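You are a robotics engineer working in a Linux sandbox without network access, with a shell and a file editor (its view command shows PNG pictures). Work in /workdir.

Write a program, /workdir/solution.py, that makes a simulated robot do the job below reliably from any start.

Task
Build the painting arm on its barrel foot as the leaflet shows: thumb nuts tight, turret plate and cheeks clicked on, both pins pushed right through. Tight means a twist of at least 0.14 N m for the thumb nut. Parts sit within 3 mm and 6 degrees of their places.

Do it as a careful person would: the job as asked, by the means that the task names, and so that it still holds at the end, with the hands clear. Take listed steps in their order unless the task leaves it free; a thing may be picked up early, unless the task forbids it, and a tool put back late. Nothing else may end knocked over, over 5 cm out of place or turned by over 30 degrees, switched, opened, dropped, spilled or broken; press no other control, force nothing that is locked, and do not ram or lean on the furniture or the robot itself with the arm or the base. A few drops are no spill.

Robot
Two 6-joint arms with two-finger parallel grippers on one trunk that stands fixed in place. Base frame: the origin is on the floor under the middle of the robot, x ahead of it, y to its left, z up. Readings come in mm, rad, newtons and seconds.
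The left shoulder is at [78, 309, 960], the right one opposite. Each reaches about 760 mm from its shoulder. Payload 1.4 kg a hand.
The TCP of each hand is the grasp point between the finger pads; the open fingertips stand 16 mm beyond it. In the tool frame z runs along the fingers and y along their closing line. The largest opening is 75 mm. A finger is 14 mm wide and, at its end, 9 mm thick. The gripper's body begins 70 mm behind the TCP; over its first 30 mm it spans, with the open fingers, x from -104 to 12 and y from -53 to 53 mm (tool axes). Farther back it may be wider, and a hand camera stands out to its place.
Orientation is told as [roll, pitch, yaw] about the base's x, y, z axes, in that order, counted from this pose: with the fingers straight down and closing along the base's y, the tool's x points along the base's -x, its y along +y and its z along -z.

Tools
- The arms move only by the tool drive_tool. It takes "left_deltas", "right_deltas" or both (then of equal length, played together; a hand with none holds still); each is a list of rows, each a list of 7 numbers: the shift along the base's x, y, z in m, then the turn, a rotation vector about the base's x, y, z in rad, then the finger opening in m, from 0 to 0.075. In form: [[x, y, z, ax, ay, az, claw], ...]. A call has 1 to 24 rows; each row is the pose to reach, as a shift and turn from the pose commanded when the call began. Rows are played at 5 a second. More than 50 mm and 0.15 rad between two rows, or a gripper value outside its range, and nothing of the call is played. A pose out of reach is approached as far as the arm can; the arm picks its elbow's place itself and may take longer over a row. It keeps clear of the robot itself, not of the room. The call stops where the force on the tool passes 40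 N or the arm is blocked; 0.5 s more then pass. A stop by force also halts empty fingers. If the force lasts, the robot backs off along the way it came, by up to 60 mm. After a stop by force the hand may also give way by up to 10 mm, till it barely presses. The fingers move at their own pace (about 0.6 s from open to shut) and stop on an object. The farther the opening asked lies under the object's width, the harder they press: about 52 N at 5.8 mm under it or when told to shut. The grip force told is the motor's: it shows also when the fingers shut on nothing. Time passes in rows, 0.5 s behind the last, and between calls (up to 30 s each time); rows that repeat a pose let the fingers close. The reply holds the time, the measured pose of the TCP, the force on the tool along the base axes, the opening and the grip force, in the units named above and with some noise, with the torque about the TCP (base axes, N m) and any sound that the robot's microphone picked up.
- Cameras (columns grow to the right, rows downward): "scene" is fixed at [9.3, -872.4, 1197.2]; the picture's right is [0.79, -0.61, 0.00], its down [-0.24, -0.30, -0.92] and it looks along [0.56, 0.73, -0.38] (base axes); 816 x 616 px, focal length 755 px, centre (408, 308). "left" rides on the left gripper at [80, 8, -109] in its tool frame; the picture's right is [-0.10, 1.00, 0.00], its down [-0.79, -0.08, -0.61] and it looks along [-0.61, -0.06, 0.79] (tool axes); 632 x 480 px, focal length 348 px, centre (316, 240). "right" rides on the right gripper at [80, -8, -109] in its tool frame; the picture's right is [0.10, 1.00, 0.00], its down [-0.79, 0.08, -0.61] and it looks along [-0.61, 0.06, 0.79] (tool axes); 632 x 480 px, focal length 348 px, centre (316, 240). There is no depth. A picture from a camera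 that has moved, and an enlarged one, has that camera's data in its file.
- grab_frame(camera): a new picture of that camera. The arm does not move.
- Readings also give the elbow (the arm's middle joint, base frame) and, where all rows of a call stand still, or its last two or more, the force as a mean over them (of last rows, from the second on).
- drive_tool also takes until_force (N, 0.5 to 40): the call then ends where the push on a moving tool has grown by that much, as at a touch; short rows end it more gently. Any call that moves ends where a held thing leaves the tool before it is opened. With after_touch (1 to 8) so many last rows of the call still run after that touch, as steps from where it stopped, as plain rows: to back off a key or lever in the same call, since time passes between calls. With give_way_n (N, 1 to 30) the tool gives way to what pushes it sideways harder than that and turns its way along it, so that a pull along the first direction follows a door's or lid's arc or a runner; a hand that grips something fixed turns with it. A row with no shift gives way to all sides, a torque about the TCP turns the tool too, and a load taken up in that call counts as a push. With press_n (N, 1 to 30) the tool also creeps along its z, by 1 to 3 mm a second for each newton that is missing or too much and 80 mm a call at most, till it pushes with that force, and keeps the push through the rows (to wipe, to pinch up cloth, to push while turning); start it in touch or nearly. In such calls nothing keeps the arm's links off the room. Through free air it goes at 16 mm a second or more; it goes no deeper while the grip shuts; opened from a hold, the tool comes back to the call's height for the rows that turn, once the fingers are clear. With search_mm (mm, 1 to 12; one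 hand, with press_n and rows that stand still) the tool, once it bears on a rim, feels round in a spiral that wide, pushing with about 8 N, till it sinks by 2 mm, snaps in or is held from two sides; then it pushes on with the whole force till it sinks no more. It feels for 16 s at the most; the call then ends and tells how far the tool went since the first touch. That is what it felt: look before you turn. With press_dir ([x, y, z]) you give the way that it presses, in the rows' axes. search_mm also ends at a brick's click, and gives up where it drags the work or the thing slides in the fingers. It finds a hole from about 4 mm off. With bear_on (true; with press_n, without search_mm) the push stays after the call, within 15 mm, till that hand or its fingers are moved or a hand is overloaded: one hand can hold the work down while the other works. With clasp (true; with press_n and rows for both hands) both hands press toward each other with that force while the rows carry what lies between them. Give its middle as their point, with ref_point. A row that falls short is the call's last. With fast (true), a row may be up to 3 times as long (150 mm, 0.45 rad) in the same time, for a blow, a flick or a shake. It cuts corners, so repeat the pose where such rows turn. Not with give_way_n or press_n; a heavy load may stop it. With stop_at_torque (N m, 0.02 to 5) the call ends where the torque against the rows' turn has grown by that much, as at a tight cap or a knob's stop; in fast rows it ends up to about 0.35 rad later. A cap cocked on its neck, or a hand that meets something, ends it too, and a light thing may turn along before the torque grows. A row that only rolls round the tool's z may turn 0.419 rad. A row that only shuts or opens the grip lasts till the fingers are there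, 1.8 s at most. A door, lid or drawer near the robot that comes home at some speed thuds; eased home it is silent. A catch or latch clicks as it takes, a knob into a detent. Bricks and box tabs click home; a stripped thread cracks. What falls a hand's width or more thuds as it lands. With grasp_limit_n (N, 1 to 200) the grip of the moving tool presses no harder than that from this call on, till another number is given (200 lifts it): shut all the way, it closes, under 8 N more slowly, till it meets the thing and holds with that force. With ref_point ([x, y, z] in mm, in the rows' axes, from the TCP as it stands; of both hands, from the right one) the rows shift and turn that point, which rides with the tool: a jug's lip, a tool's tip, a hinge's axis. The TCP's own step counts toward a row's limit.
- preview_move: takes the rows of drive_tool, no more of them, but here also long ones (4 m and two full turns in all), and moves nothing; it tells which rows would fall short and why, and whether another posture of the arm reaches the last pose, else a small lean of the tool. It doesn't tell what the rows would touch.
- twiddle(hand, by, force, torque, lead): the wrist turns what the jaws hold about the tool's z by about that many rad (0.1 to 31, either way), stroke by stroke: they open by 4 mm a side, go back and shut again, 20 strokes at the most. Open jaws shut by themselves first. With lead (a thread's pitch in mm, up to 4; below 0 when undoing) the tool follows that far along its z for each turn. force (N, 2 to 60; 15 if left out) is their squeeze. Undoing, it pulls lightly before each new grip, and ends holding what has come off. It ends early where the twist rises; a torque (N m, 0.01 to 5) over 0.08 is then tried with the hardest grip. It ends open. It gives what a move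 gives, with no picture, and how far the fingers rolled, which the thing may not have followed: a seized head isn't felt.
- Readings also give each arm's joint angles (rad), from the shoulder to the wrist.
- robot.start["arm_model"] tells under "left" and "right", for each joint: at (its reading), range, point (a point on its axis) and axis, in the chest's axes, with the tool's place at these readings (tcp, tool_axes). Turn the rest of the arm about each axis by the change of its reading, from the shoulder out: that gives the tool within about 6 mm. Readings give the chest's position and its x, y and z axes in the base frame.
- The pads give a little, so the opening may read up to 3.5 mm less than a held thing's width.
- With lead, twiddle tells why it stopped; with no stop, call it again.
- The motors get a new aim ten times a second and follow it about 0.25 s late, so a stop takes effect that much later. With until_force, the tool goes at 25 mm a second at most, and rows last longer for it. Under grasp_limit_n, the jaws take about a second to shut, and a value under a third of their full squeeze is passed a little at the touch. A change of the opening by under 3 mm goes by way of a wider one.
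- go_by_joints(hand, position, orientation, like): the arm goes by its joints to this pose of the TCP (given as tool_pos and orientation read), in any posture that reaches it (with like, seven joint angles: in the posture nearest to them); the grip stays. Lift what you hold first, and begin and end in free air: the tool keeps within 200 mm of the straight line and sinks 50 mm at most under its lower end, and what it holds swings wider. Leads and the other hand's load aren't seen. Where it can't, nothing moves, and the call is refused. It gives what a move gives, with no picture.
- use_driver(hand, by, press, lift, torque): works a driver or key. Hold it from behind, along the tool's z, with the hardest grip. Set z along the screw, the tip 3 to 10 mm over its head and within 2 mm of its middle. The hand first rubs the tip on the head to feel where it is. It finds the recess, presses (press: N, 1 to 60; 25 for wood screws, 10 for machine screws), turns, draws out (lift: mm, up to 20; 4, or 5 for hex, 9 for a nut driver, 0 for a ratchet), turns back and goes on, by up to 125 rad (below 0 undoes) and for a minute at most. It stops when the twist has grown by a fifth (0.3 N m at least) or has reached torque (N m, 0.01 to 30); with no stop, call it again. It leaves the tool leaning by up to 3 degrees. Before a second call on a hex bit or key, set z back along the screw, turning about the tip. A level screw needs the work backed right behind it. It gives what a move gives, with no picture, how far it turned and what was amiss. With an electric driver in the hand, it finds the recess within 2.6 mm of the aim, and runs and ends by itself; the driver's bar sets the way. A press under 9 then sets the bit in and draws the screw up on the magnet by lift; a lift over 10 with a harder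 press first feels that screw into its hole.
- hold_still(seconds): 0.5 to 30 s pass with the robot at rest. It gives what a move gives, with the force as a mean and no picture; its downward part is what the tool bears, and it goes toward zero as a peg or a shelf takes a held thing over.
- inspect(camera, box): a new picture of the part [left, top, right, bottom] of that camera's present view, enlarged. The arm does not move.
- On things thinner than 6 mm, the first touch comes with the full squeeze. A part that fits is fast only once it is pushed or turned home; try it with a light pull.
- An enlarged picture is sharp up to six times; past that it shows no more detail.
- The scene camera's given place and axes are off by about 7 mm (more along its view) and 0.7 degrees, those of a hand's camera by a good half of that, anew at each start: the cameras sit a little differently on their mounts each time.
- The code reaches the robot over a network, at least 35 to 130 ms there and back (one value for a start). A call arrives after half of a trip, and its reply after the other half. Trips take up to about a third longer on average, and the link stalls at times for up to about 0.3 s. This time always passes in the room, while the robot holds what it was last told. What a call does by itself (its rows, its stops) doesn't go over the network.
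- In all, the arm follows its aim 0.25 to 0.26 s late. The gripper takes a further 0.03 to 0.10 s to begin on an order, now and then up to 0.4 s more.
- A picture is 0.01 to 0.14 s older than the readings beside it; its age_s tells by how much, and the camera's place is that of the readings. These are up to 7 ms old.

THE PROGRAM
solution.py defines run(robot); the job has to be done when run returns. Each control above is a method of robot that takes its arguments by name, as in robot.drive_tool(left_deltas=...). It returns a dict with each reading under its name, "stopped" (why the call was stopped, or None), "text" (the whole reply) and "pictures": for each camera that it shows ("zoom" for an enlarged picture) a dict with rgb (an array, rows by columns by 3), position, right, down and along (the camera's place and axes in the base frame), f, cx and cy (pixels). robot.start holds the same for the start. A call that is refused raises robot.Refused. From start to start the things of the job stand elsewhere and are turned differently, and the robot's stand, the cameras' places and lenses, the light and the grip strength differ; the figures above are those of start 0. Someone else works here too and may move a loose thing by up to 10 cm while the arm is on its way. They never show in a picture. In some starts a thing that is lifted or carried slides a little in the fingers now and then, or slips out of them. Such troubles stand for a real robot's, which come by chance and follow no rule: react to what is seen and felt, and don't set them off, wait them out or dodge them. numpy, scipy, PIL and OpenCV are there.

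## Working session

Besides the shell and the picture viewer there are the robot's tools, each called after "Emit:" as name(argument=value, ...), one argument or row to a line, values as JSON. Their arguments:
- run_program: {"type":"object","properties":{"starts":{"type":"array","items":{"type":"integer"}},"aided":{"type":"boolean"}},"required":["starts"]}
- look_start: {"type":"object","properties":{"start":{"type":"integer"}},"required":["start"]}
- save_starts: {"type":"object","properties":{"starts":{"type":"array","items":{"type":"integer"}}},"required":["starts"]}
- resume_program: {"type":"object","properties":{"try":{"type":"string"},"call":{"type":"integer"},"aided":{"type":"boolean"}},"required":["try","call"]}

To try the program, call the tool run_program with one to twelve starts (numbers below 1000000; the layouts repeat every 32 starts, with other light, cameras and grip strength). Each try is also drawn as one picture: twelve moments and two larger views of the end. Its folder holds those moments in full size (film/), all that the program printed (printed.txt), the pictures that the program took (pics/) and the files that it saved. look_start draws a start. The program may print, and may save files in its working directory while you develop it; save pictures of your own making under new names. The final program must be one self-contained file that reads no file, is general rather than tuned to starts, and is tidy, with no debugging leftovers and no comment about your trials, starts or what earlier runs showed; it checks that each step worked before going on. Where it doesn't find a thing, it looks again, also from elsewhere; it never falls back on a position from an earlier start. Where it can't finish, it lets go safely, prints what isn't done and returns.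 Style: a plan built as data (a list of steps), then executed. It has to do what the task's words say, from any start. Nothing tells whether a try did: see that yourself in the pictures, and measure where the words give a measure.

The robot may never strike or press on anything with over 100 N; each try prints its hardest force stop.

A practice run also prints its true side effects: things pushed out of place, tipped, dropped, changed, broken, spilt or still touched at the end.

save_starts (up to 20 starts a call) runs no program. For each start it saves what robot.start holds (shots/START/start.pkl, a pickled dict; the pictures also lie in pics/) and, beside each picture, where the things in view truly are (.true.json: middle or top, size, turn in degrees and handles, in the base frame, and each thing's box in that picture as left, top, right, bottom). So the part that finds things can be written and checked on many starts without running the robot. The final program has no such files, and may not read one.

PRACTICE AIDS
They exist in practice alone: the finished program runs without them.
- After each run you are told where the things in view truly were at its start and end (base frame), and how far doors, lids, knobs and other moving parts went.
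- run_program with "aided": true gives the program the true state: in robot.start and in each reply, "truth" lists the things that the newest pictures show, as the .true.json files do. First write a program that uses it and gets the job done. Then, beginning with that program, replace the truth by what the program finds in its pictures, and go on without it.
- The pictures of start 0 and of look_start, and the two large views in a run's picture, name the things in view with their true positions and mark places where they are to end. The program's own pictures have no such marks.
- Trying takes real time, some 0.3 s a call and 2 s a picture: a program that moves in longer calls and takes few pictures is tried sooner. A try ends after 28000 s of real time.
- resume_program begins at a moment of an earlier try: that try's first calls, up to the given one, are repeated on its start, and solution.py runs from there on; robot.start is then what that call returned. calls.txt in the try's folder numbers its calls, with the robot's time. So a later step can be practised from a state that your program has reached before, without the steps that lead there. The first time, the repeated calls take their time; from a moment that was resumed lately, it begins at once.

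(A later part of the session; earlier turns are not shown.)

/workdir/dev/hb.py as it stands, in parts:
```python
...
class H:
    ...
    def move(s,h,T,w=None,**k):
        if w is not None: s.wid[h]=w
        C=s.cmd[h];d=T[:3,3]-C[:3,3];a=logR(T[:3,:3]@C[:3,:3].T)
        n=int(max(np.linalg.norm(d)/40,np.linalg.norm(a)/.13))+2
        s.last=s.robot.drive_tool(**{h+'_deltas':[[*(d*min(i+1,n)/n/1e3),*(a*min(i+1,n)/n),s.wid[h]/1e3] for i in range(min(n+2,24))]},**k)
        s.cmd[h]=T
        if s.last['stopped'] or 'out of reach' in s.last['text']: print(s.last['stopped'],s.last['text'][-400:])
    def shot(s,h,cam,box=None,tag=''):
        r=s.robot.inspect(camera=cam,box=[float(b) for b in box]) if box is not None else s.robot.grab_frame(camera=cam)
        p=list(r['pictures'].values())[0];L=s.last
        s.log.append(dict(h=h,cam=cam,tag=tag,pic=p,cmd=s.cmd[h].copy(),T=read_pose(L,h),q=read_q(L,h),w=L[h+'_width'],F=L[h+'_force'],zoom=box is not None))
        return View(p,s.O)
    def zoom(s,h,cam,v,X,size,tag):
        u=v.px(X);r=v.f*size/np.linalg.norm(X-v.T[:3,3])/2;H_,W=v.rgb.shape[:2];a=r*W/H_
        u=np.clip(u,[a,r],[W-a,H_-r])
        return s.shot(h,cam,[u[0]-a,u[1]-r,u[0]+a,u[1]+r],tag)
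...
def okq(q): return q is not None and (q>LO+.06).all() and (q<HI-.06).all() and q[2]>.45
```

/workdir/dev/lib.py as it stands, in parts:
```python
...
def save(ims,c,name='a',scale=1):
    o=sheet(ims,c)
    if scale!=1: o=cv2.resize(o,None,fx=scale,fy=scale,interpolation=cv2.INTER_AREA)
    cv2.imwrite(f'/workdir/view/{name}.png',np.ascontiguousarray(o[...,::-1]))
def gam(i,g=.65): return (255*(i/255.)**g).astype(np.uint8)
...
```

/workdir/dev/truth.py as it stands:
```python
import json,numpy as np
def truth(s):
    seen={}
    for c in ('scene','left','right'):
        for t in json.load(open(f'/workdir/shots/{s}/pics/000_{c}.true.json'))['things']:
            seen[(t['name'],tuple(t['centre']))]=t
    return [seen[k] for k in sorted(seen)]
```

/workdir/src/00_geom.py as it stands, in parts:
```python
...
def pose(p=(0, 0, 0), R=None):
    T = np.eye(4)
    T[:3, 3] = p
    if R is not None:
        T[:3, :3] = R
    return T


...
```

View /workdir/view/leaf_r.png

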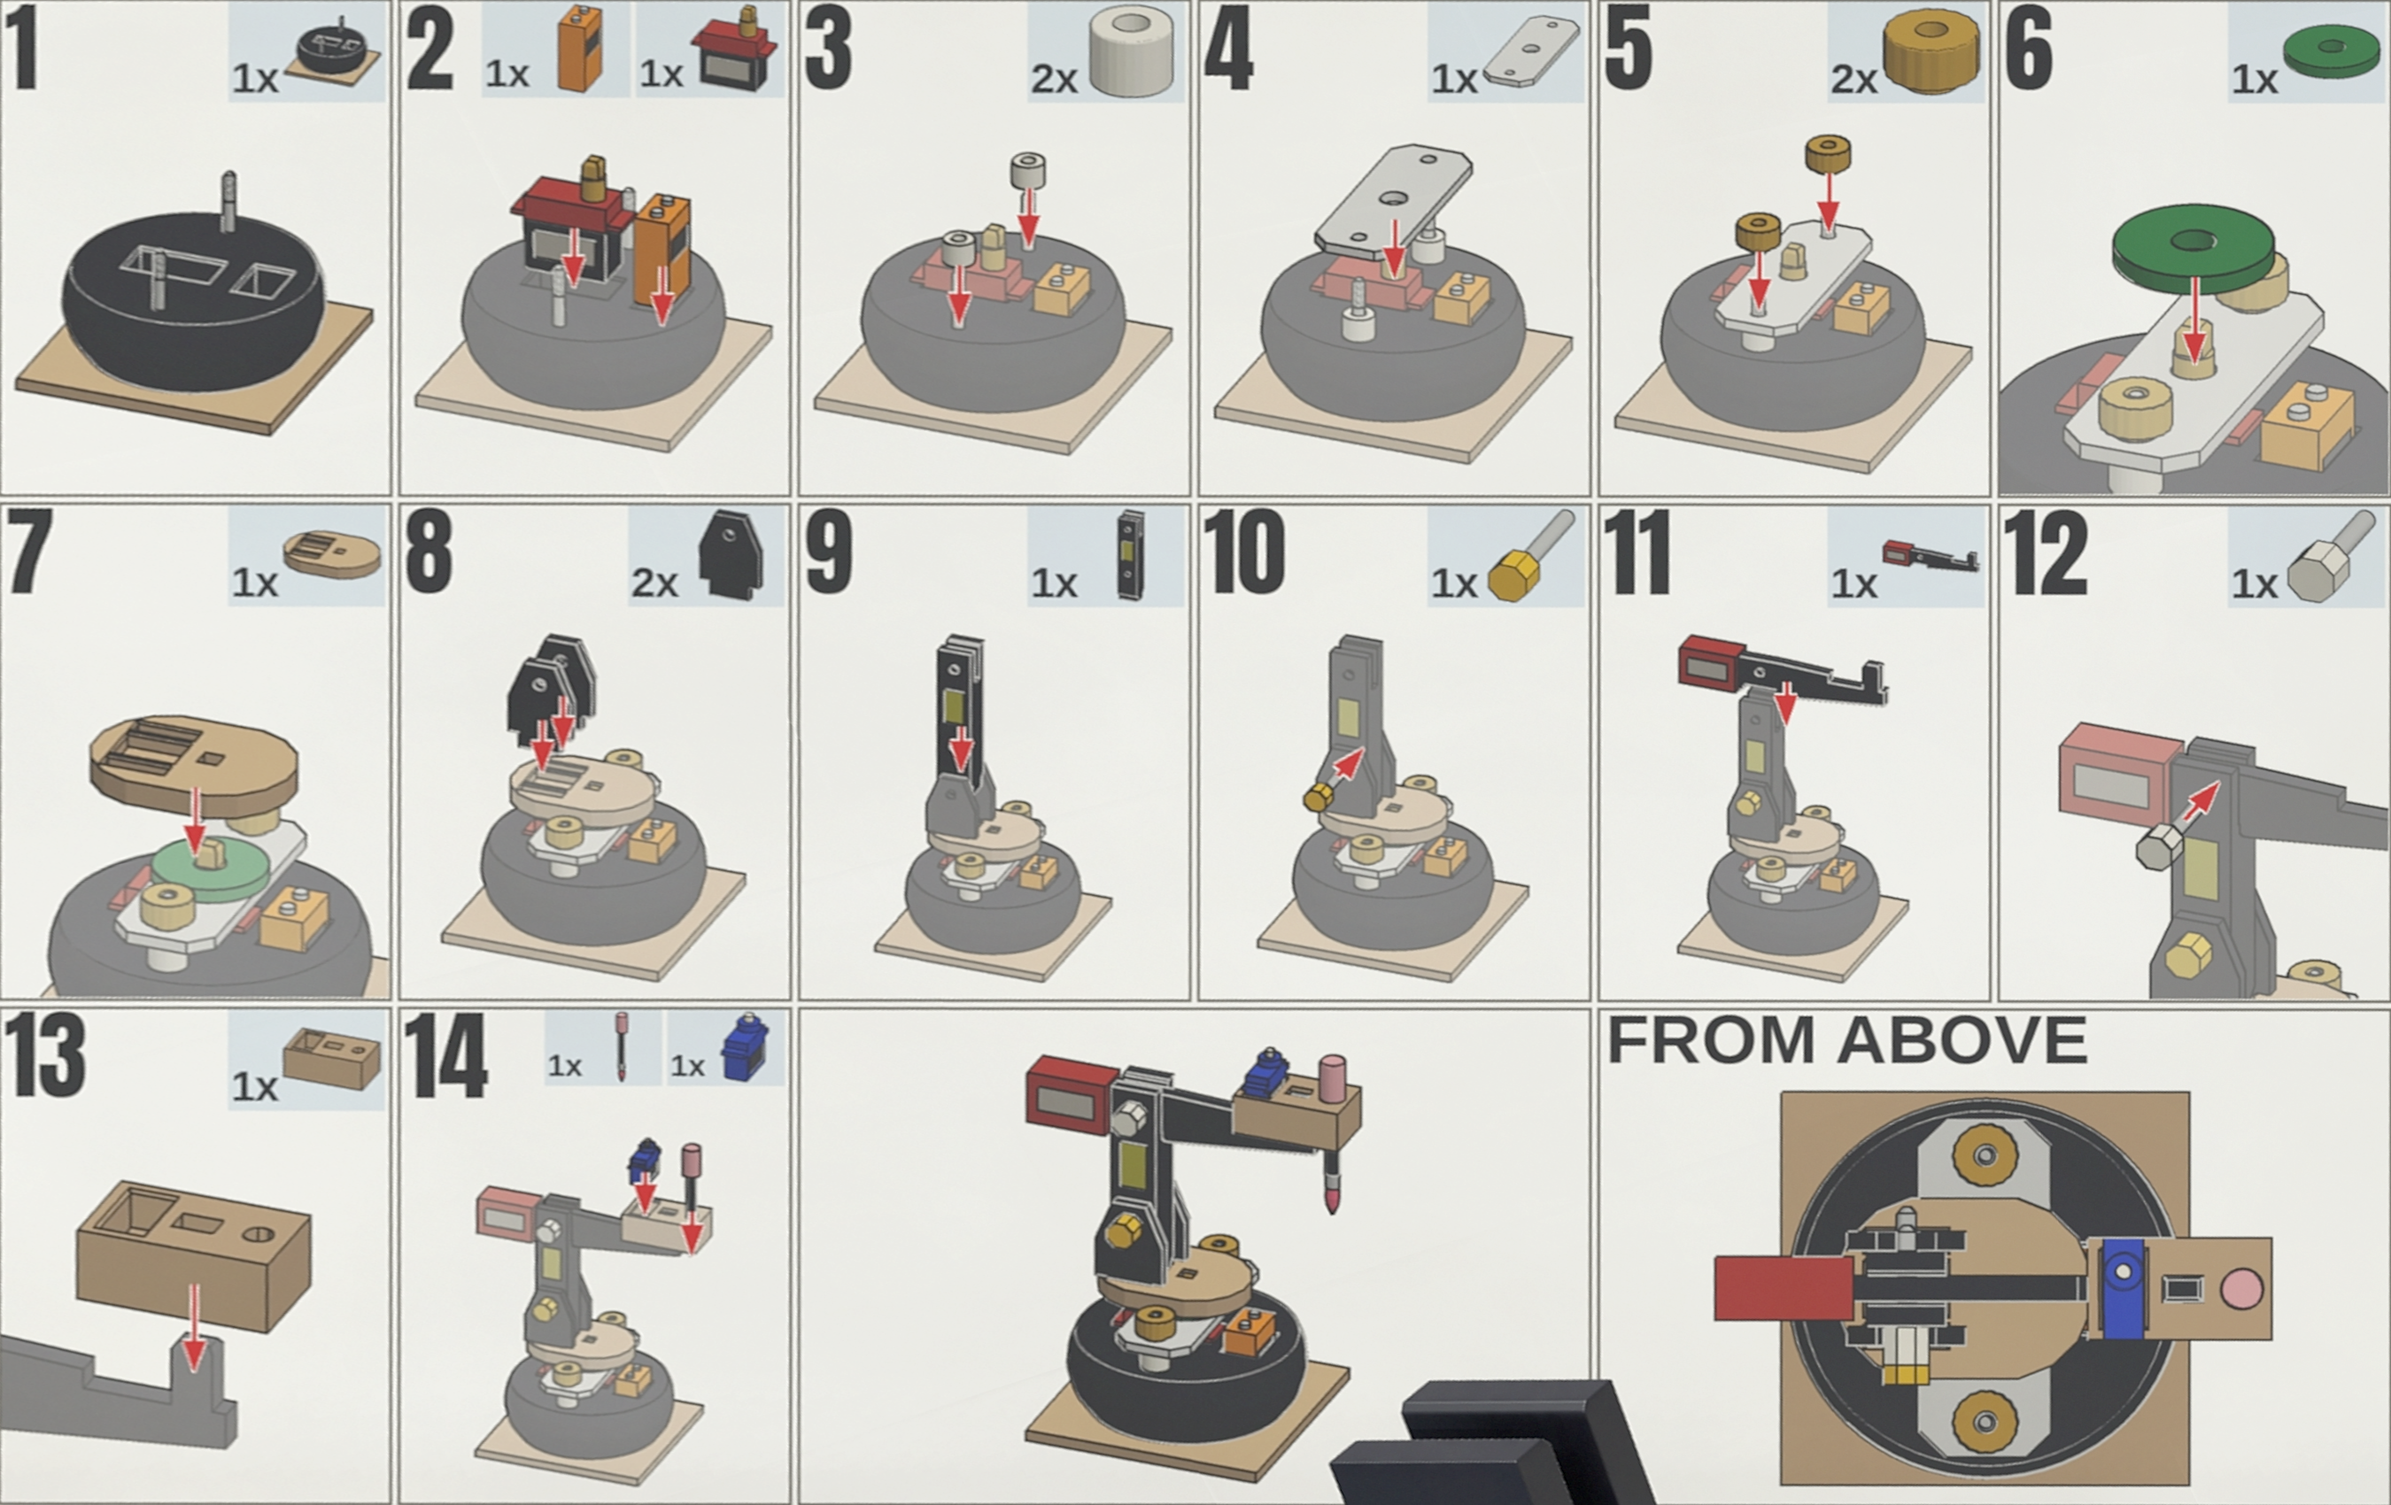

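```bash
cd /workdir; cat dev/fitcad.py; cat dev/loc1.py; cat dev/show.py; cat solution.py; python -c "
import sys;sys.path.insert(0,'dev')
from truth import *
for t in truth(0).values() if isinstance(truth(0),dict) else truth(0): print(t)
"
```

```text
from cad import *
from scipy.spatial import cKDTree
TAG=dict(servo='base servo',battery='battery',spacer='spacer',nut='thumb nut',bridge='bridge plate',ring='bearing ring',turret='turret plate',cheek='cheek',link='upper link',block='wrist block',micro='wrist servo',forearm='forearm',spin='shoulder pin',epin='elbow pin',brush='pink wrist brush')
DS={}
def run(r):
    if r not in DS: DS[r]=pickle.load(open(f'/workdir/runs/{r}/log.pkl','rb'))
    return DS[r]
def groups(name):
    G=[]
    for r in ('006_start11','006_start15'):
        D=run(r);O=D['O']+[-10,-30,0];sh=make(name)[0]
        if name in('mat','barrel'):
            vs=[View(l['pic'],l['Tm']) for l in D['log'] if l.get('Tm') is not None and (l['tag'] in('barrel','pockets') or name=='mat') and (l['zoom'] or name=='mat')]
            G.append([pose(),vs]);continue
        vs=[View(l['pic'],l['Tm']) for l in D['log'] if l.get('Tm') is not None and l['tag']==TAG[name] and l['zoom']]
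        if name=='cheek': T=pose([-5,280,1])
        else:
            t=[t for t in D['things'] if t['name']==TAG[name]][0]
            if t['tilt']: continue
            R=rz((t['yaw']+90)*DEG);T=pose(vec(*t['centre'])-O-R@sh.centre,R)
            if name not in('spin','epin','brush','cheek'): T[2,3]=t['foot_top_z'][0]-752-sh.corners[:,2].min()
        if vs: G.append([T,vs])
    return G
def fitcad(name,G=None,fixed=(),tol=(1.5,1,.6,.4,.25,.15),free=(1,1,.02,.02,.02,1),others=(),show=True,store=True):
    G=G or groups(name);sh,d=make(name);keys=[k for k in d if k not in fixed];d0=dict(d);G0=[g[0].copy() for g in G]
    if name in('mat','barrel'): free=(1e-3,)*6
    for sig in tol:
        sh=make(name,**d)[0];n=len(keys)+6*len(G);Hs=np.zeros((n,n));g=np.zeros(n)
        feat=lambda s:np.c_[s.points,2*(s.n1+s.n2),np.abs(s.tangents)*2]
        dP=[]
        for k in keys:
            s2=make(name,**{**d,k:d[k]+.05})[0];j=cKDTree(feat(s2)).query(feat(sh))[1];e=s2.points[j]-sh.points;t=s2.tangents[j]
            e=(e-t*(e*t).sum(1)[:,None])/.05;e[norm(e,axis=1)>2.5]=0;dP.append(e)
        dP=np.array(dP);tree=cKDTree(sh.points);sc=[]
        for gi,(T,vs) in enumerate(G):
            for v in vs:
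                P,D,w=v.outline(sh,T,others,700)
                if len(P)<10: continue
                idx=tree.query(put(inv(T),P))[1];pr=Probes(v,P,D,w,T[:3,3],spread(sig,.01));px=sig*v.f/np.median(v.depth(P))
                tg,wo=pr.nearest(np.zeros(6),max(px*1.3,1.2));J=np.zeros((len(P),n));sc.append(wo.mean())
                J[:,:len(keys)]=np.einsum('knj,nj->nk',dP[:,idx]@T[:3,:3].T,pr.J[:,:3]);J[:,len(keys)+6*gi:][:,:6]=pr.J
                ww=wo*w/max(px,1)**2;Hs+=(J*ww[:,None]).T@J;g+=J.T@(ww*tg)
        pri=np.r_[np.full(len(keys),1.),np.tile(1/(np.array(free)*[1,1,1,DEG,DEG,DEG])**2,len(G))]
        off=np.r_[[d[k]-d0[k] for k in keys],np.concatenate([gap(a,b[0]) for a,b in zip(G0,G)])]
        C=np.linalg.inv(Hs+np.diag(pri));x=C@(g-pri*off)
        for i,k in enumerate(keys): d[k]+=x[i]
        for gi,gg in enumerate(G): gg[0]=nudged(gg[0],x[len(keys)+6*gi:][:6])
    print(name,'score %.2f'%np.mean(sc),' '.join(f"{k}={d[k]:.2f}"+('?' if C[i,i]>.15**2 else '') for i,k in enumerate(keys)),[g[0][:3,3].round(1).tolist() for g in G][:2])
    if store:
        J=json.load(open('/workdir/dev/dims.json')) if os.path.exists('/workdir/dev/dims.json') else {}
        J[name]={k:round(float(v),2) for k,v in d.items()};json.dump(J,open('/workdir/dev/dims.json','w'))
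    sh=make(name,**d)[0]
    return [draw(v,[(sh,T)],name) for T,vs in G for v in vs] if show else []
if __name__=='__main__':
    FIX=dict(servo=['a'],block=['sl'],turret=[],cheek=['z','tw'],link=[],forearm=[])
    ims=[]
    for n in sys.argv[1:]:
        o=fitcad(n,fixed=FIX.get(n,()),others=[(make('barrel')[0],pose())] if n=='mat' else (),show=n!='mat')
        ims+=[cv2.resize(i,(395,300),interpolation=cv2.INTER_AREA) for i in o[:1]+o[2:3]]
    save(ims,5)
from cad import *
W=[(make('mat')[0],pose()),(make('barrel')[0],pose())]
for r in ('006_start11','006_start15'):
    D=pickle.load(open(f'runs/{r}/log.pkl','rb'));T=None;O=D['O']+[-10,-30,0];t0=time.time();o=[]
    for k,l in enumerate(D['log']):
        if l['cam']=='scene': continue
        v=View(l['pic'],shifted(picture_pose(l['pic']),-O));p0=v.eye.copy()
        if not l['zoom']:
            T=None
            if square_to_grid(v):
                step_to_grid(v);f=fit_camera([v],spread(1.5,.4),W)
                s=cell_scores(v,W,1);v.T=shifted(v.T,s[0][1])
                if f.support>25 and f.score>.3: T=v.T
                o.append(f'{k}:{(v.eye-p0).round().astype(int).tolist()} {f.score:.2f} {s[0][0]:.0f}/{s[1][0]:.0f}')
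        elif T is not None:
            v.T=T;u=View(D['log'][k-1]['pic'],T);f=fit_camera([u,v],spread(.3,.1),W,rounds=2);T=v.T;D['log'][k-1]['Tm']=T
        l['Tm']=T
    print(r,time.time()-t0,' | '.join(o[::2]))
    pickle.dump(D,open(f'runs/{r}/log.pkl','wb'))
import sys
from sheet import *
def gam(i,g=.65): return (255*(i/255.)**g).astype(np.uint8)
def zs(tags,runs=('006_start11','006_start15'),cam=None):
    o=[]
    for r in runs:
        L=pickle.load(open(f'runs/{r}/log.pkl','rb'))['log']
        o+=[(r,k,l) for k,l in enumerate(L) if l['zoom'] and l['tag'] in tags and (cam is None or (l['cam']=='scene')==(cam=='scene'))]
    return o
if __name__=='__main__':
    ims=[]
    for t in sys.argv[2:]:
        for r,k,l in zs([t],(sys.argv[1],))[:4]:
            i=cv2.resize(gam(l['pic']['rgb']),(500,380),interpolation=cv2.INTER_AREA);cv2.putText(i,f'{k} {t}',(3,14),0,.5,(255,0,0));ims.append(i)
    cv2.imwrite('view/a.png',sheet(ims,4)[...,::-1])
import sys
sys.path.insert(0,'/workdir/dev')
from hb import *
def run(robot):
    m=H(robot);O=m.O
    things=[(t['name'],np.array(t['centre']),max(t['size'])) for t in m.things]
    things=[t for k,t in enumerate(things) if t[0] not in [u[0] for u in things[:k]]]
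    things+=[('cheek',O+[-15,250,28],60),('barrel',O+[10,-30,25],150),('pockets',O+[10,-30,50],80),('rests',O+[80,-200,5],120)]
    for h in SIDE: m.move(h,pose([200,-SIDE[h]*430,1000],DOWN))
    sv=m.shot('left','scene')
    for n,c,sz in things: m.zoom('left','scene',sv,c-O,max(sz*1.3,110),n)
    for h in SIDE:
        s=SIDE[h]
        for n,c,sz in sorted(things,key=lambda t:t[1][1]):
            if (c[1]>0)!=(h=='left') and n not in('barrel','pockets'): continue
            az=np.arctan2(c[1]+300*s,c[0]-60)
            for yaw,tilt,look in ((-1.2,.0,.3),(0,-.15,.05),(1.2,0,.3)):
                for dt in (0,.15,.3,.45):
                    R=rz(az)@ry(-dt)@rz(yaw)@ry(-tilt)@DOWN
                    d=R@[-np.sin(look+.15),0,np.cos(look+.15)]
                    for dist in range(150,330,10):
                        T=pose(c-d*dist-R@[80,0,-109],R);p=T[:3,3]-O
                        if p[2]>(145 if p[1]<-230 else 105): break
                    if okq(ik(h,T)): break
                else: continue
                up=T.copy();up[2,3]=max(up[2,3],m.cmd[h][2,3],900)
                if np.linalg.norm(T[:3,3]-m.cmd[h][:3,3])>200 and okq(ik(h,up)): m.move(h,up)
                m.move(h,T);v=m.shot(h,h,tag=n)
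                try: vp(v);comb(v,20,20);fine(v,20,20)
                except Exception: v=View(m.log[-1]['pic'],O)
                m.zoom(h,h,v,c-O,max(sz*1.25,45),n)
        m.move(h,pose([200,-s*430,1000],DOWN))
    m.save()
{'name': 'base servo', 'centre': [427.0, 241.0, 770.0], 'size': [54.0, 20.0, 60.0], 'yaw': 77.0, 'tilt': 0, 'foot_top_z': [740.0, 800.0], 'box': [610, 222, 632, 251]}
{'name': 'battery', 'centre': [584.0, 188.0, 776.0], 'size': [17.0, 26.0, 48.0], 'yaw': -156.0, 'tilt': 0, 'foot_top_z': [752.0, 800.0], 'box': [528, 310, 561, 340]}
{'name': 'bearing ring', 'centre': [530.0, 100.0, 763.0], 'size': [44.0, 44.0, 6.0], 'yaw': -90.0, 'tilt': 0, 'foot_top_z': [760.0, 766.0], 'box': [483, 276, 516, 300]}
{'name': 'bridge plate', 'centre': [525.0, 20.0, 762.0], 'size': [40.0, 106.0, 5.0], 'yaw': -90.0, 'tilt': 0, 'foot_top_z': [760.0, 765.0], 'box': [441, 251, 472, 280]}
{'name': 'elbow pin', 'centre': [440.0, -295.0, 767.0], 'size': [14.0, 44.0, 14.0], 'yaw': -90.0, 'tilt': 0, 'foot_top_z': [760.0, 774.0], 'box': [218, 195, 231, 228]}
{'name': 'forearm', 'centre': [497.0, -511.0, 748.0], 'size': [152.0, 20.0, 39.0], 'yaw': -162.0, 'tilt': 90, 'foot_top_z': [734.0, 762.0], 'box': [25, 173, 106, 274]}
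{'name': 'pink wrist brush', 'centre': [480.0, -415.0, 799.0], 'size': [13.0, 13.0, 90.0], 'yaw': -90.0, 'tilt': 0, 'foot_top_z': [754.0, 844.0], 'box': [100, 253, 120, 273]}
{'name': 'shoulder pin', 'centre': [446.0, -235.0, 767.0], 'size': [14.0, 56.0, 14.0], 'yaw': -90.0, 'tilt': 0, 'foot_top_z': [760.0, 774.0], 'box': [267, 200, 279, 240]}
{'name': 'spacer', 'centre': [397.0, -137.0, 758.0], 'size': [15.0, 15.0, 12.0], 'yaw': 137.0, 'tilt': 0, 'foot_top_z': [752.0, 764.0], 'box': [348, 184, 361, 199]}
{'name': 'spacer', 'centre': [430.0, 109.0, 758.0], 'size': [15.0, 15.0, 12.0], 'yaw': 130.0, 'tilt': 0, 'foot_top_z': [752.0, 764.0], 'box': [527, 224, 544, 238]}
{'name': 'thumb nut', 'centre': [462.0, 160.0, 758.0], 'size': [20.0, 20.0, 13.0], 'yaw': 57.0, 'tilt': 0, 'foot_top_z': [752.0, 765.0], 'box': [551, 247, 571, 262]}
{'name': 'thumb nut', 'centre': [504.0, 210.0, 758.0], 'size': [20.0, 20.0, 13.0], 'yaw': -131.0, 'tilt': 0, 'foot_top_z': [752.0, 765.0], 'box': [570, 273, 589, 287]}
{'name': 'turret plate', 'centre': [630.0, 82.0, 765.0], 'size': [78.0, 57.0, 10.0], 'yaw': -90.0, 'tilt': 0, 'foot_top_z': [760.0, 770.0]}
{'name': 'upper link', 'centre': [640.0, -425.0, 809.0], 'size': [24.0, 24.0, 114.0], 'yaw': -90.0, 'tilt': 0, 'foot_top_z': [752.0, 866.0]}
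{'name': 'wrist block', 'centre': [735.0, -59.0, 751.0], 'size': [56.0, 32.0, 22.0], 'yaw': 162.0, 'tilt': 0, 'foot_top_z': [740.0, 762.0], 'box': [351, 341, 382, 372]}
{'name': 'wrist servo', 'centre': [528.0, -402.0, 767.0], 'size': [12.0, 32.0, 30.0], 'yaw': 132.0, 'tilt': 0, 'foot_top_z': [752.0, 782.0], 'box': [139, 246, 165, 268]}
```

```bash
cd /workdir; cat > /tmp/z.py <<'E'
import sys;sys.path.insert(0,'dev')
from lib import *
ims=[]
for t in sys.argv[2:]:
  for r in ('006_start11','006_start15'):
    L=pickle.load(open(f'runs/{r}/log.pkl','rb'))['log']
    for k,l in enumerate(L):
        if l['zoom'] and l['tag']==t and l['cam']!='scene':
            i=gam(l['pic']['rgb']).copy();cv2.putText(i,f'{r[4:]} {k} {t} {l.get("Tm") is not None}',(3,14),0,.5,(255,0,0));ims.append(i)
save(ims,int(sys.argv[1]))
E
python /tmp/z.py 3 forearm
```

```text
(no output)
```

View /workdir/view/a.png

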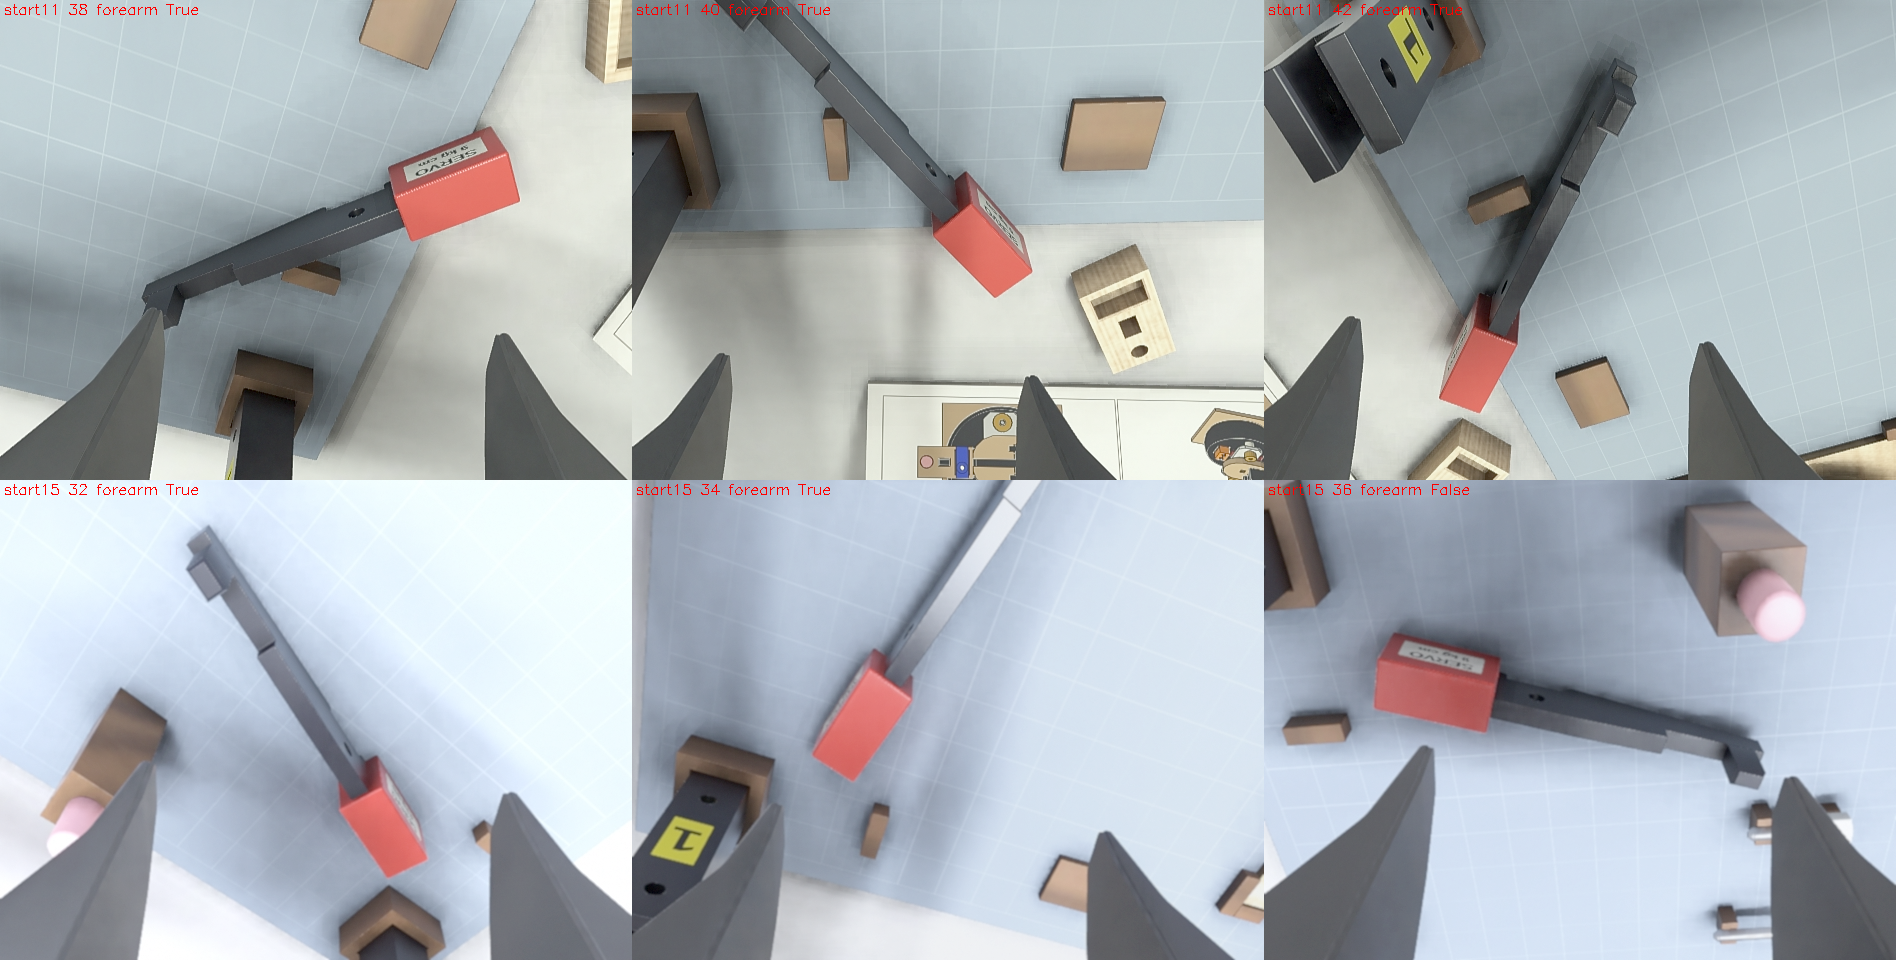

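```bash
cd /workdir; cat > solution.py <<'E'
import sys
sys.path.insert(0,'/workdir/dev')
from hb import *
def run(robot):
    m=H(robot);O=m.O=m.O+[-10,-30,0]
    th={t['name']:t for t in m.things}
    rec=[]
    def drive(h,rows,tag,**k):
        r=robot.drive_tool(**{h+'_deltas':[[*(np.array(x[:3])/1e3),*x[3:6],m.wid[h]/1e3] for x in rows]},**k)
        m.last=r;rec.append(dict(h=h,tag=tag,rows=rows,k=k,cmd0=m.cmd[h].copy(),r={a:b for a,b in r.items() if a not in('pictures','truth')}))
        x=np.array(rows[-1],float);C=m.cmd[h];m.cmd[h]=pose(C[:3,3]+x[:3],rot(x[3:6])@C[:3,:3])
    m.move('left',pose([280,480,1000],DOWN));m.move('right',pose([280,-480,1000],DOWN))
    sv=m.shot('left','scene',tag='scene')
    for n in('upper link','pink wrist brush','shoulder pin','elbow pin','forearm'): m.zoom('left','scene',sv,np.array(th[n]['centre'])-O,170,n)
    h='right';s=1
    def aim(c,yaw,dist,look=0,tilt=0):
        az=np.arctan2(c[1]+300*s,c[0]-60)
        for dt in (0,.1,.2,.3,.45,.6):
            R=rz(az)@ry(-dt)@rz(yaw)@ry(-tilt)@DOWN
            d=R@[-np.sin(look),0,np.cos(look)]
            T=pose(c-d*dist-R@[80,0,-109],R)
            if okq(ik(h,T)): return T
    if th['forearm']['centre'][1]<-100:
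        c=np.array(th['forearm']['centre'],float)
        for yaw in(-.8,0,.8):
            T=aim(c,yaw,255,.2,-.15)
            if T is None: continue
            m.move(h,T);v=m.shot(h,h,tag='forearm');m.zoom(h,h,v,c-O,170,'forearm')
    m.move(h,pose([400,-300,960],DOWN))
    for n in('shoulder pin','elbow pin'):
        c=np.array(th[n]['centre'],float)
        for yaw in(-1.57,0,1.57):
            T=aim(c,yaw,190,.5)
            if T is None: continue
            m.move(h,T);v=m.shot(h,h,tag=n);m.zoom(h,h,v,c-O,85,n)
    c=np.array([400,-200,930.])
    for w in(75,50,25,10,0):
        m.move(h,pose(c,DOWN),w);m.shot(h,h,tag='self')
    az=np.arctan2(100,340)
    for yaw,w in((-1.9,75),(-1.2,75),(-.5,75),(.3,75),(1.1,75),(1.9,75),(1.9,20),(1.1,20),(.3,20),(-.5,20),(-1.2,20)):
        m.move(h,pose(c,rz(az+yaw)@DOWN),w);m.shot(h,h,tag='grip');m.zoom(h,'scene',sv,c+[0,0,80]-O,330,'grip');m.zoom(h,'scene',sv,c+[0,0,30]-O,150,'gripz')
    m.move(h,pose(O+[-100,-60,110],rz(.5)@ry(-.2)@DOWN),0)
    m.shot(h,h,tag='small');Z=[0]*6
    drive(h,[Z]*3,'still');drive(h,[Z]*10,'still')
    for ax in range(3):
        for d in(.5,.5,1,1,2,4,-.5,-.5,-1,-1,-2,-4):
            x=list(Z);x[ax]=d;drive(h,[x],f'small{ax}')
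            if abs(d)>=2: m.shot(h,h,tag='small')
    drive(h,[Z]*10,'still')
    m.move(h,pose(O+[-100,-60,45],rz(.5)@ry(-.2)@DOWN),0);drive(h,[Z]*3,'still');m.shot(h,h,tag='touch')
    drive(h,[[0,0,-5*k,0,0,0] for k in range(1,9)],'touch',until_force=6)
    drive(h,[Z]*3,'still');m.shot(h,h,tag='touch')
    for d in(-2,-2,-2,-2,4,4,4,4): drive(h,[[0,0,d,0,0,0]]*3,'push');m.shot(h,h,tag='touch')
    drive(h,[[0,0,20,0,0,0]]*3,'up')
    drive(h,[Z]*15,'press',press_n=8);drive(h,[Z]*3,'still');m.shot(h,h,tag='touch')
    drive(h,[[0,0,20,0,0,0]]*3,'up');drive(h,[[0,0,20,0,0,0]]*3,'up')
    m.save();pickle.dump(rec,open('rec.pkl','wb'))
E
```

```text
(no output)
```

Emit:
run_program(
  starts=[0,6],
  aided=true,
)

```text
start 0: the program ran to its end; ended at 137 s after 171 calls; force stops 0; side effects: none; picture: runs/007_start0/film.png
truly, at the start (base frame, mm): base servo middle [427.0, 241.0, 770.0], turned 77.0 degrees; battery middle [584.0, 188.0, 776.0], turned -156.0 degrees; spacer middle [397.0, -137.0, 758.0], turned 137.0 degrees; spacer middle [430.0, 109.0, 758.0], turned 130.0 degrees; bridge plate middle [525.0, 20.0, 762.0], turned -90.0 degrees; bearing ring middle [530.0, 100.0, 763.0], turned -90.0 degrees; upper link middle [640.0, -425.0, 809.0], turned -90.0 degrees; forearm middle [497.0, -511.0, 748.0], turned -162.0 degrees; shoulder pin middle [446.0, -235.0, 767.0], turned -90.0 degrees; elbow pin middle [440.0, -295.0, 767.0], turned -90.0 degrees; wrist block middle [735.0, -59.0, 751.0], turned 162.0 degrees; wrist servo middle [528.0, -402.0, 767.0], turned 132.0 degrees; pink wrist brush middle [480.0, -415.0, 799.0], turned -90.0 degrees; thumb nut middle [462.0, 160.0, 758.0], turned 57.0 degrees; thumb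 nut middle [504.0, 210.0, 758.0], turned -131.0 degrees; turret plate middle [630.0, 82.0, 765.0], turned -90.0 degrees
truly, at the end (base frame, mm): base servo middle [427.0, 241.0, 770.0], turned 77.0 degrees; battery middle [584.0, 188.0, 776.0], turned -156.0 degrees; spacer middle [397.0, -137.0, 758.0], turned 136.0 degrees; spacer middle [430.0, 109.0, 758.0], turned 130.0 degrees; bridge plate middle [525.0, 20.0, 762.0], turned -90.0 degrees; bearing ring middle [530.0, 100.0, 763.0], turned -90.0 degrees; upper link middle [640.0, -425.0, 809.0], turned -90.0 degrees; forearm middle [497.0, -511.0, 748.0], turned -162.0 degrees; shoulder pin middle [446.0, -235.0, 767.0], turned -90.0 degrees; elbow pin middle [440.0, -295.0, 767.0], turned -90.0 degrees; wrist block middle [735.0, -59.0, 751.0], turned 162.0 degrees; wrist servo middle [528.0, -402.0, 767.0], turned 132.0 degrees; pink wrist brush middle [480.0, -415.0, 799.0], turned -90.0 degrees; thumb nut middle [462.0, 160.0, 758.0], turned 57.0 degrees; thumb nut middle [504.0, 210.0, 758.0], turned -131.0 degrees; turret plate middle [630.0, 82.0, 765.0], turned -90.0 degrees
None angles: [0.227, 0.513, 0.0, 1.82, 0.813, 1.574, -2.047]
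right_elbow: [205.3, -264.0, 1188.0]
right hand out of reach, approached as far as the arm can: row 5 (row 5: joint 6 at its end (1 is at the shoulder); short by 2.0 mm and 0.087 rad)
right joints allow a turn about the tool's z of: [4.189, 0.0]
chest position: [-0.0, 0.0, 960.2]
chest axes: [[1.0, 0.0, 0.0], [0.0, 1.0, 0.0], [0.0, 0.0, 1.0]]
None ngles: [0.229, 0.513, 0.0, 1.822, 0.813, 1.574, -2.047]
right_elbow: [205.3, -264.0, 1188.0]
right hand out of reach, approached as far as the arm can: row 1 (row 1: joint 6 at its end (1 is at the shoulder); short by 2.0 mm and 0.105 rad)
right joints allow a turn about the tool's z of: [4.189, 0.0]
chest position: [-0.0, 0.0, 960.2]
chest axes: [[1.0, 0.0, 0.0], [0.0, 1.0, 0.0], [0.0, 0.0, 1.0]]
None angles: [0.232, 0.511, 0.0, 1.826, 0.81, 1.576, -2.049]
right_elbow: [206.7, -264.0, 1188.3]
right hand out of reach, approached as far as the arm can: row 1 (row 1: joint 6 at its end (1 is at the shoulder); short by 2.0 mm and 0.105 rad)
right joints allow a turn about the tool's z of: [4.189, 0.0]
chest position: [-0.0, 0.0, 960.2]
chest axes: [[1.0, 0.0, 0.0], [0.0, 1.0, 0.0], [0.0, 0.0, 1.0]]
None ngles: [0.531, 0.342, 0.0, 1.623, 1.178, 1.576, -2.051]
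right_elbow: [156.1, -245.0, 1211.7]
right hand out of reach, approached as far as the arm can: row 6 (row 6: joint 6 at its end (1 is at the shoulder); short by 1.0 mm and 0.105 rad)
right joints allow a turn about the tool's z of: [4.189, 0.0]
chest position: [-0.0, 0.0, 960.2]
chest axes: [[1.0, 0.0, 0.0], [0.0, 1.0, 0.0], [0.0, 0.0, 1.0]]

start 6: the program ran to its end; ended at 141 s after 162 calls; force stops 0; side effects: none; picture: runs/007_start6/film.png
truly, at the start (base frame, mm): base servo middle [485.0, 348.0, 770.0], turned -41.0 degrees; battery middle [439.0, -93.0, 776.0], turned -124.0 degrees; spacer middle [446.0, 38.0, 758.0], turned 67.0 degrees; spacer middle [692.0, 318.0, 746.0], turned -7.0 degrees; bridge plate middle [525.0, 120.0, 762.0], turned -90.0 degrees; bearing ring middle [530.0, 200.0, 763.0], turned -90.0 degrees; upper link middle [640.0, -325.0, 809.0], turned -90.0 degrees; forearm middle [700.0, -153.0, 753.0], turned 105.0 degrees; shoulder pin middle [446.0, -135.0, 767.0], turned -90.0 degrees; elbow pin middle [440.0, -195.0, 767.0], turned -90.0 degrees; wrist block middle [354.0, -15.0, 756.0], turned 79.0 degrees; wrist servo middle [519.0, -278.0, 767.0], turned -95.0 degrees; pink wrist brush middle [480.0, -315.0, 799.0], turned -90.0 degrees; thumb nut middle [480.0, 235.0, 758.0], turned -90.0 degrees; thumb nut middle [480.0, 285.0, 758.0], turned -90.0 degrees; turret plate middle [630.0, 182.0, 765.0], turned -90.0 degrees
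truly, at the end (base frame, mm): base servo middle [485.0, 348.0, 770.0], turned -41.0 degrees; battery middle [439.0, -93.0, 776.0], turned -124.0 degrees; spacer middle [446.0, 38.0, 758.0], turned 67.0 degrees; spacer middle [692.0, 318.0, 746.0], turned -7.0 degrees; bridge plate middle [525.0, 120.0, 762.0], turned -90.0 degrees; bearing ring middle [530.0, 200.0, 763.0], turned -90.0 degrees; upper link middle [640.0, -325.0, 809.0], turned -90.0 degrees; forearm middle [700.0, -153.0, 753.0], turned 105.0 degrees; shoulder pin middle [446.0, -135.0, 767.0], turned -90.0 degrees; elbow pin middle [440.0, -195.0, 767.0], turned -90.0 degrees; wrist block middle [354.0, -15.0, 756.0], turned 79.0 degrees; wrist servo middle [519.0, -278.0, 767.0], turned -95.0 degrees; pink wrist brush middle [480.0, -315.0, 799.0], turned -90.0 degrees; thumb nut middle [480.0, 235.0, 758.0], turned -90.0 degrees; thumb nut middle [480.0, 285.0, 758.0], turned -90.0 degrees; turret plate middle [630.0, 182.0, 765.0], turned -90.0 degrees
None ngles: [0.463, 0.599, 0.0, 1.681, 0.867, 1.571, -2.049]
right_elbow: [211.6, -224.5, 1178.6]
right hand out of reach, approached as far as the arm can: row 5 (row 5: joint 6 at its end (1 is at the shoulder); short by 2.0 mm and 0.052 rad)
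right joints allow a turn about the tool's z of: [4.189, 0.0]
chest position: [-0.0, 0.0, 960.2]
chest axes: [[1.0, 0.0, 0.0], [0.0, 1.0, 0.0], [0.0, 0.0, 1.0]]
None ngles: [0.464, 0.595, 0.0, 1.688, 0.862, 1.574, -2.049]
right_elbow: [208.1, -224.8, 1175.2]
right hand out of reach, approached as far as the arm can: row 1 (row 1: joint 6 at its end (1 is at the shoulder); short by 2.0 mm and 0.105 rad)
right joints allow a turn about the tool's z of: [4.189, 0.0]
chest position: [-0.0, 0.0, 960.2]
chest axes: [[1.0, 0.0, 0.0], [0.0, 1.0, 0.0], [0.0, 0.0, 1.0]]
None ngles: [0.466, 0.595, 0.0, 1.688, 0.862, 1.574, -2.049]
right_elbow: [209.2, -223.2, 1177.2]
right hand out of reach, approached as far as the arm can: row 1 (row 1: joint 6 at its end (1 is at the shoulder); short by 2.0 mm and 0.105 rad)
right joints allow a turn about the tool's z of: [4.189, 0.0]
chest position: [-0.0, 0.0, 960.2]
chest axes: [[1.0, 0.0, 0.0], [0.0, 1.0, 0.0], [0.0, 0.0, 1.0]]
None angles: [0.536, 0.328, 0.0, 1.646, 1.169, 1.576, -2.047]
right_elbow: [150.6, -244.9, 1209.4]
right hand out of reach, approached as far as the arm can: row 6 (row 6: joint 6 at its end (1 is at the shoulder); short by 1.0 mm and 0.07 rad)
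right joints allow a turn about the tool's z of: [4.189, 0.0]
chest position: [-0.0, 0.0, 960.2]
chest axes: [[1.0, 0.0, 0.0], [0.0, 1.0, 0.0], [0.0, 0.0, 1.0]]
```

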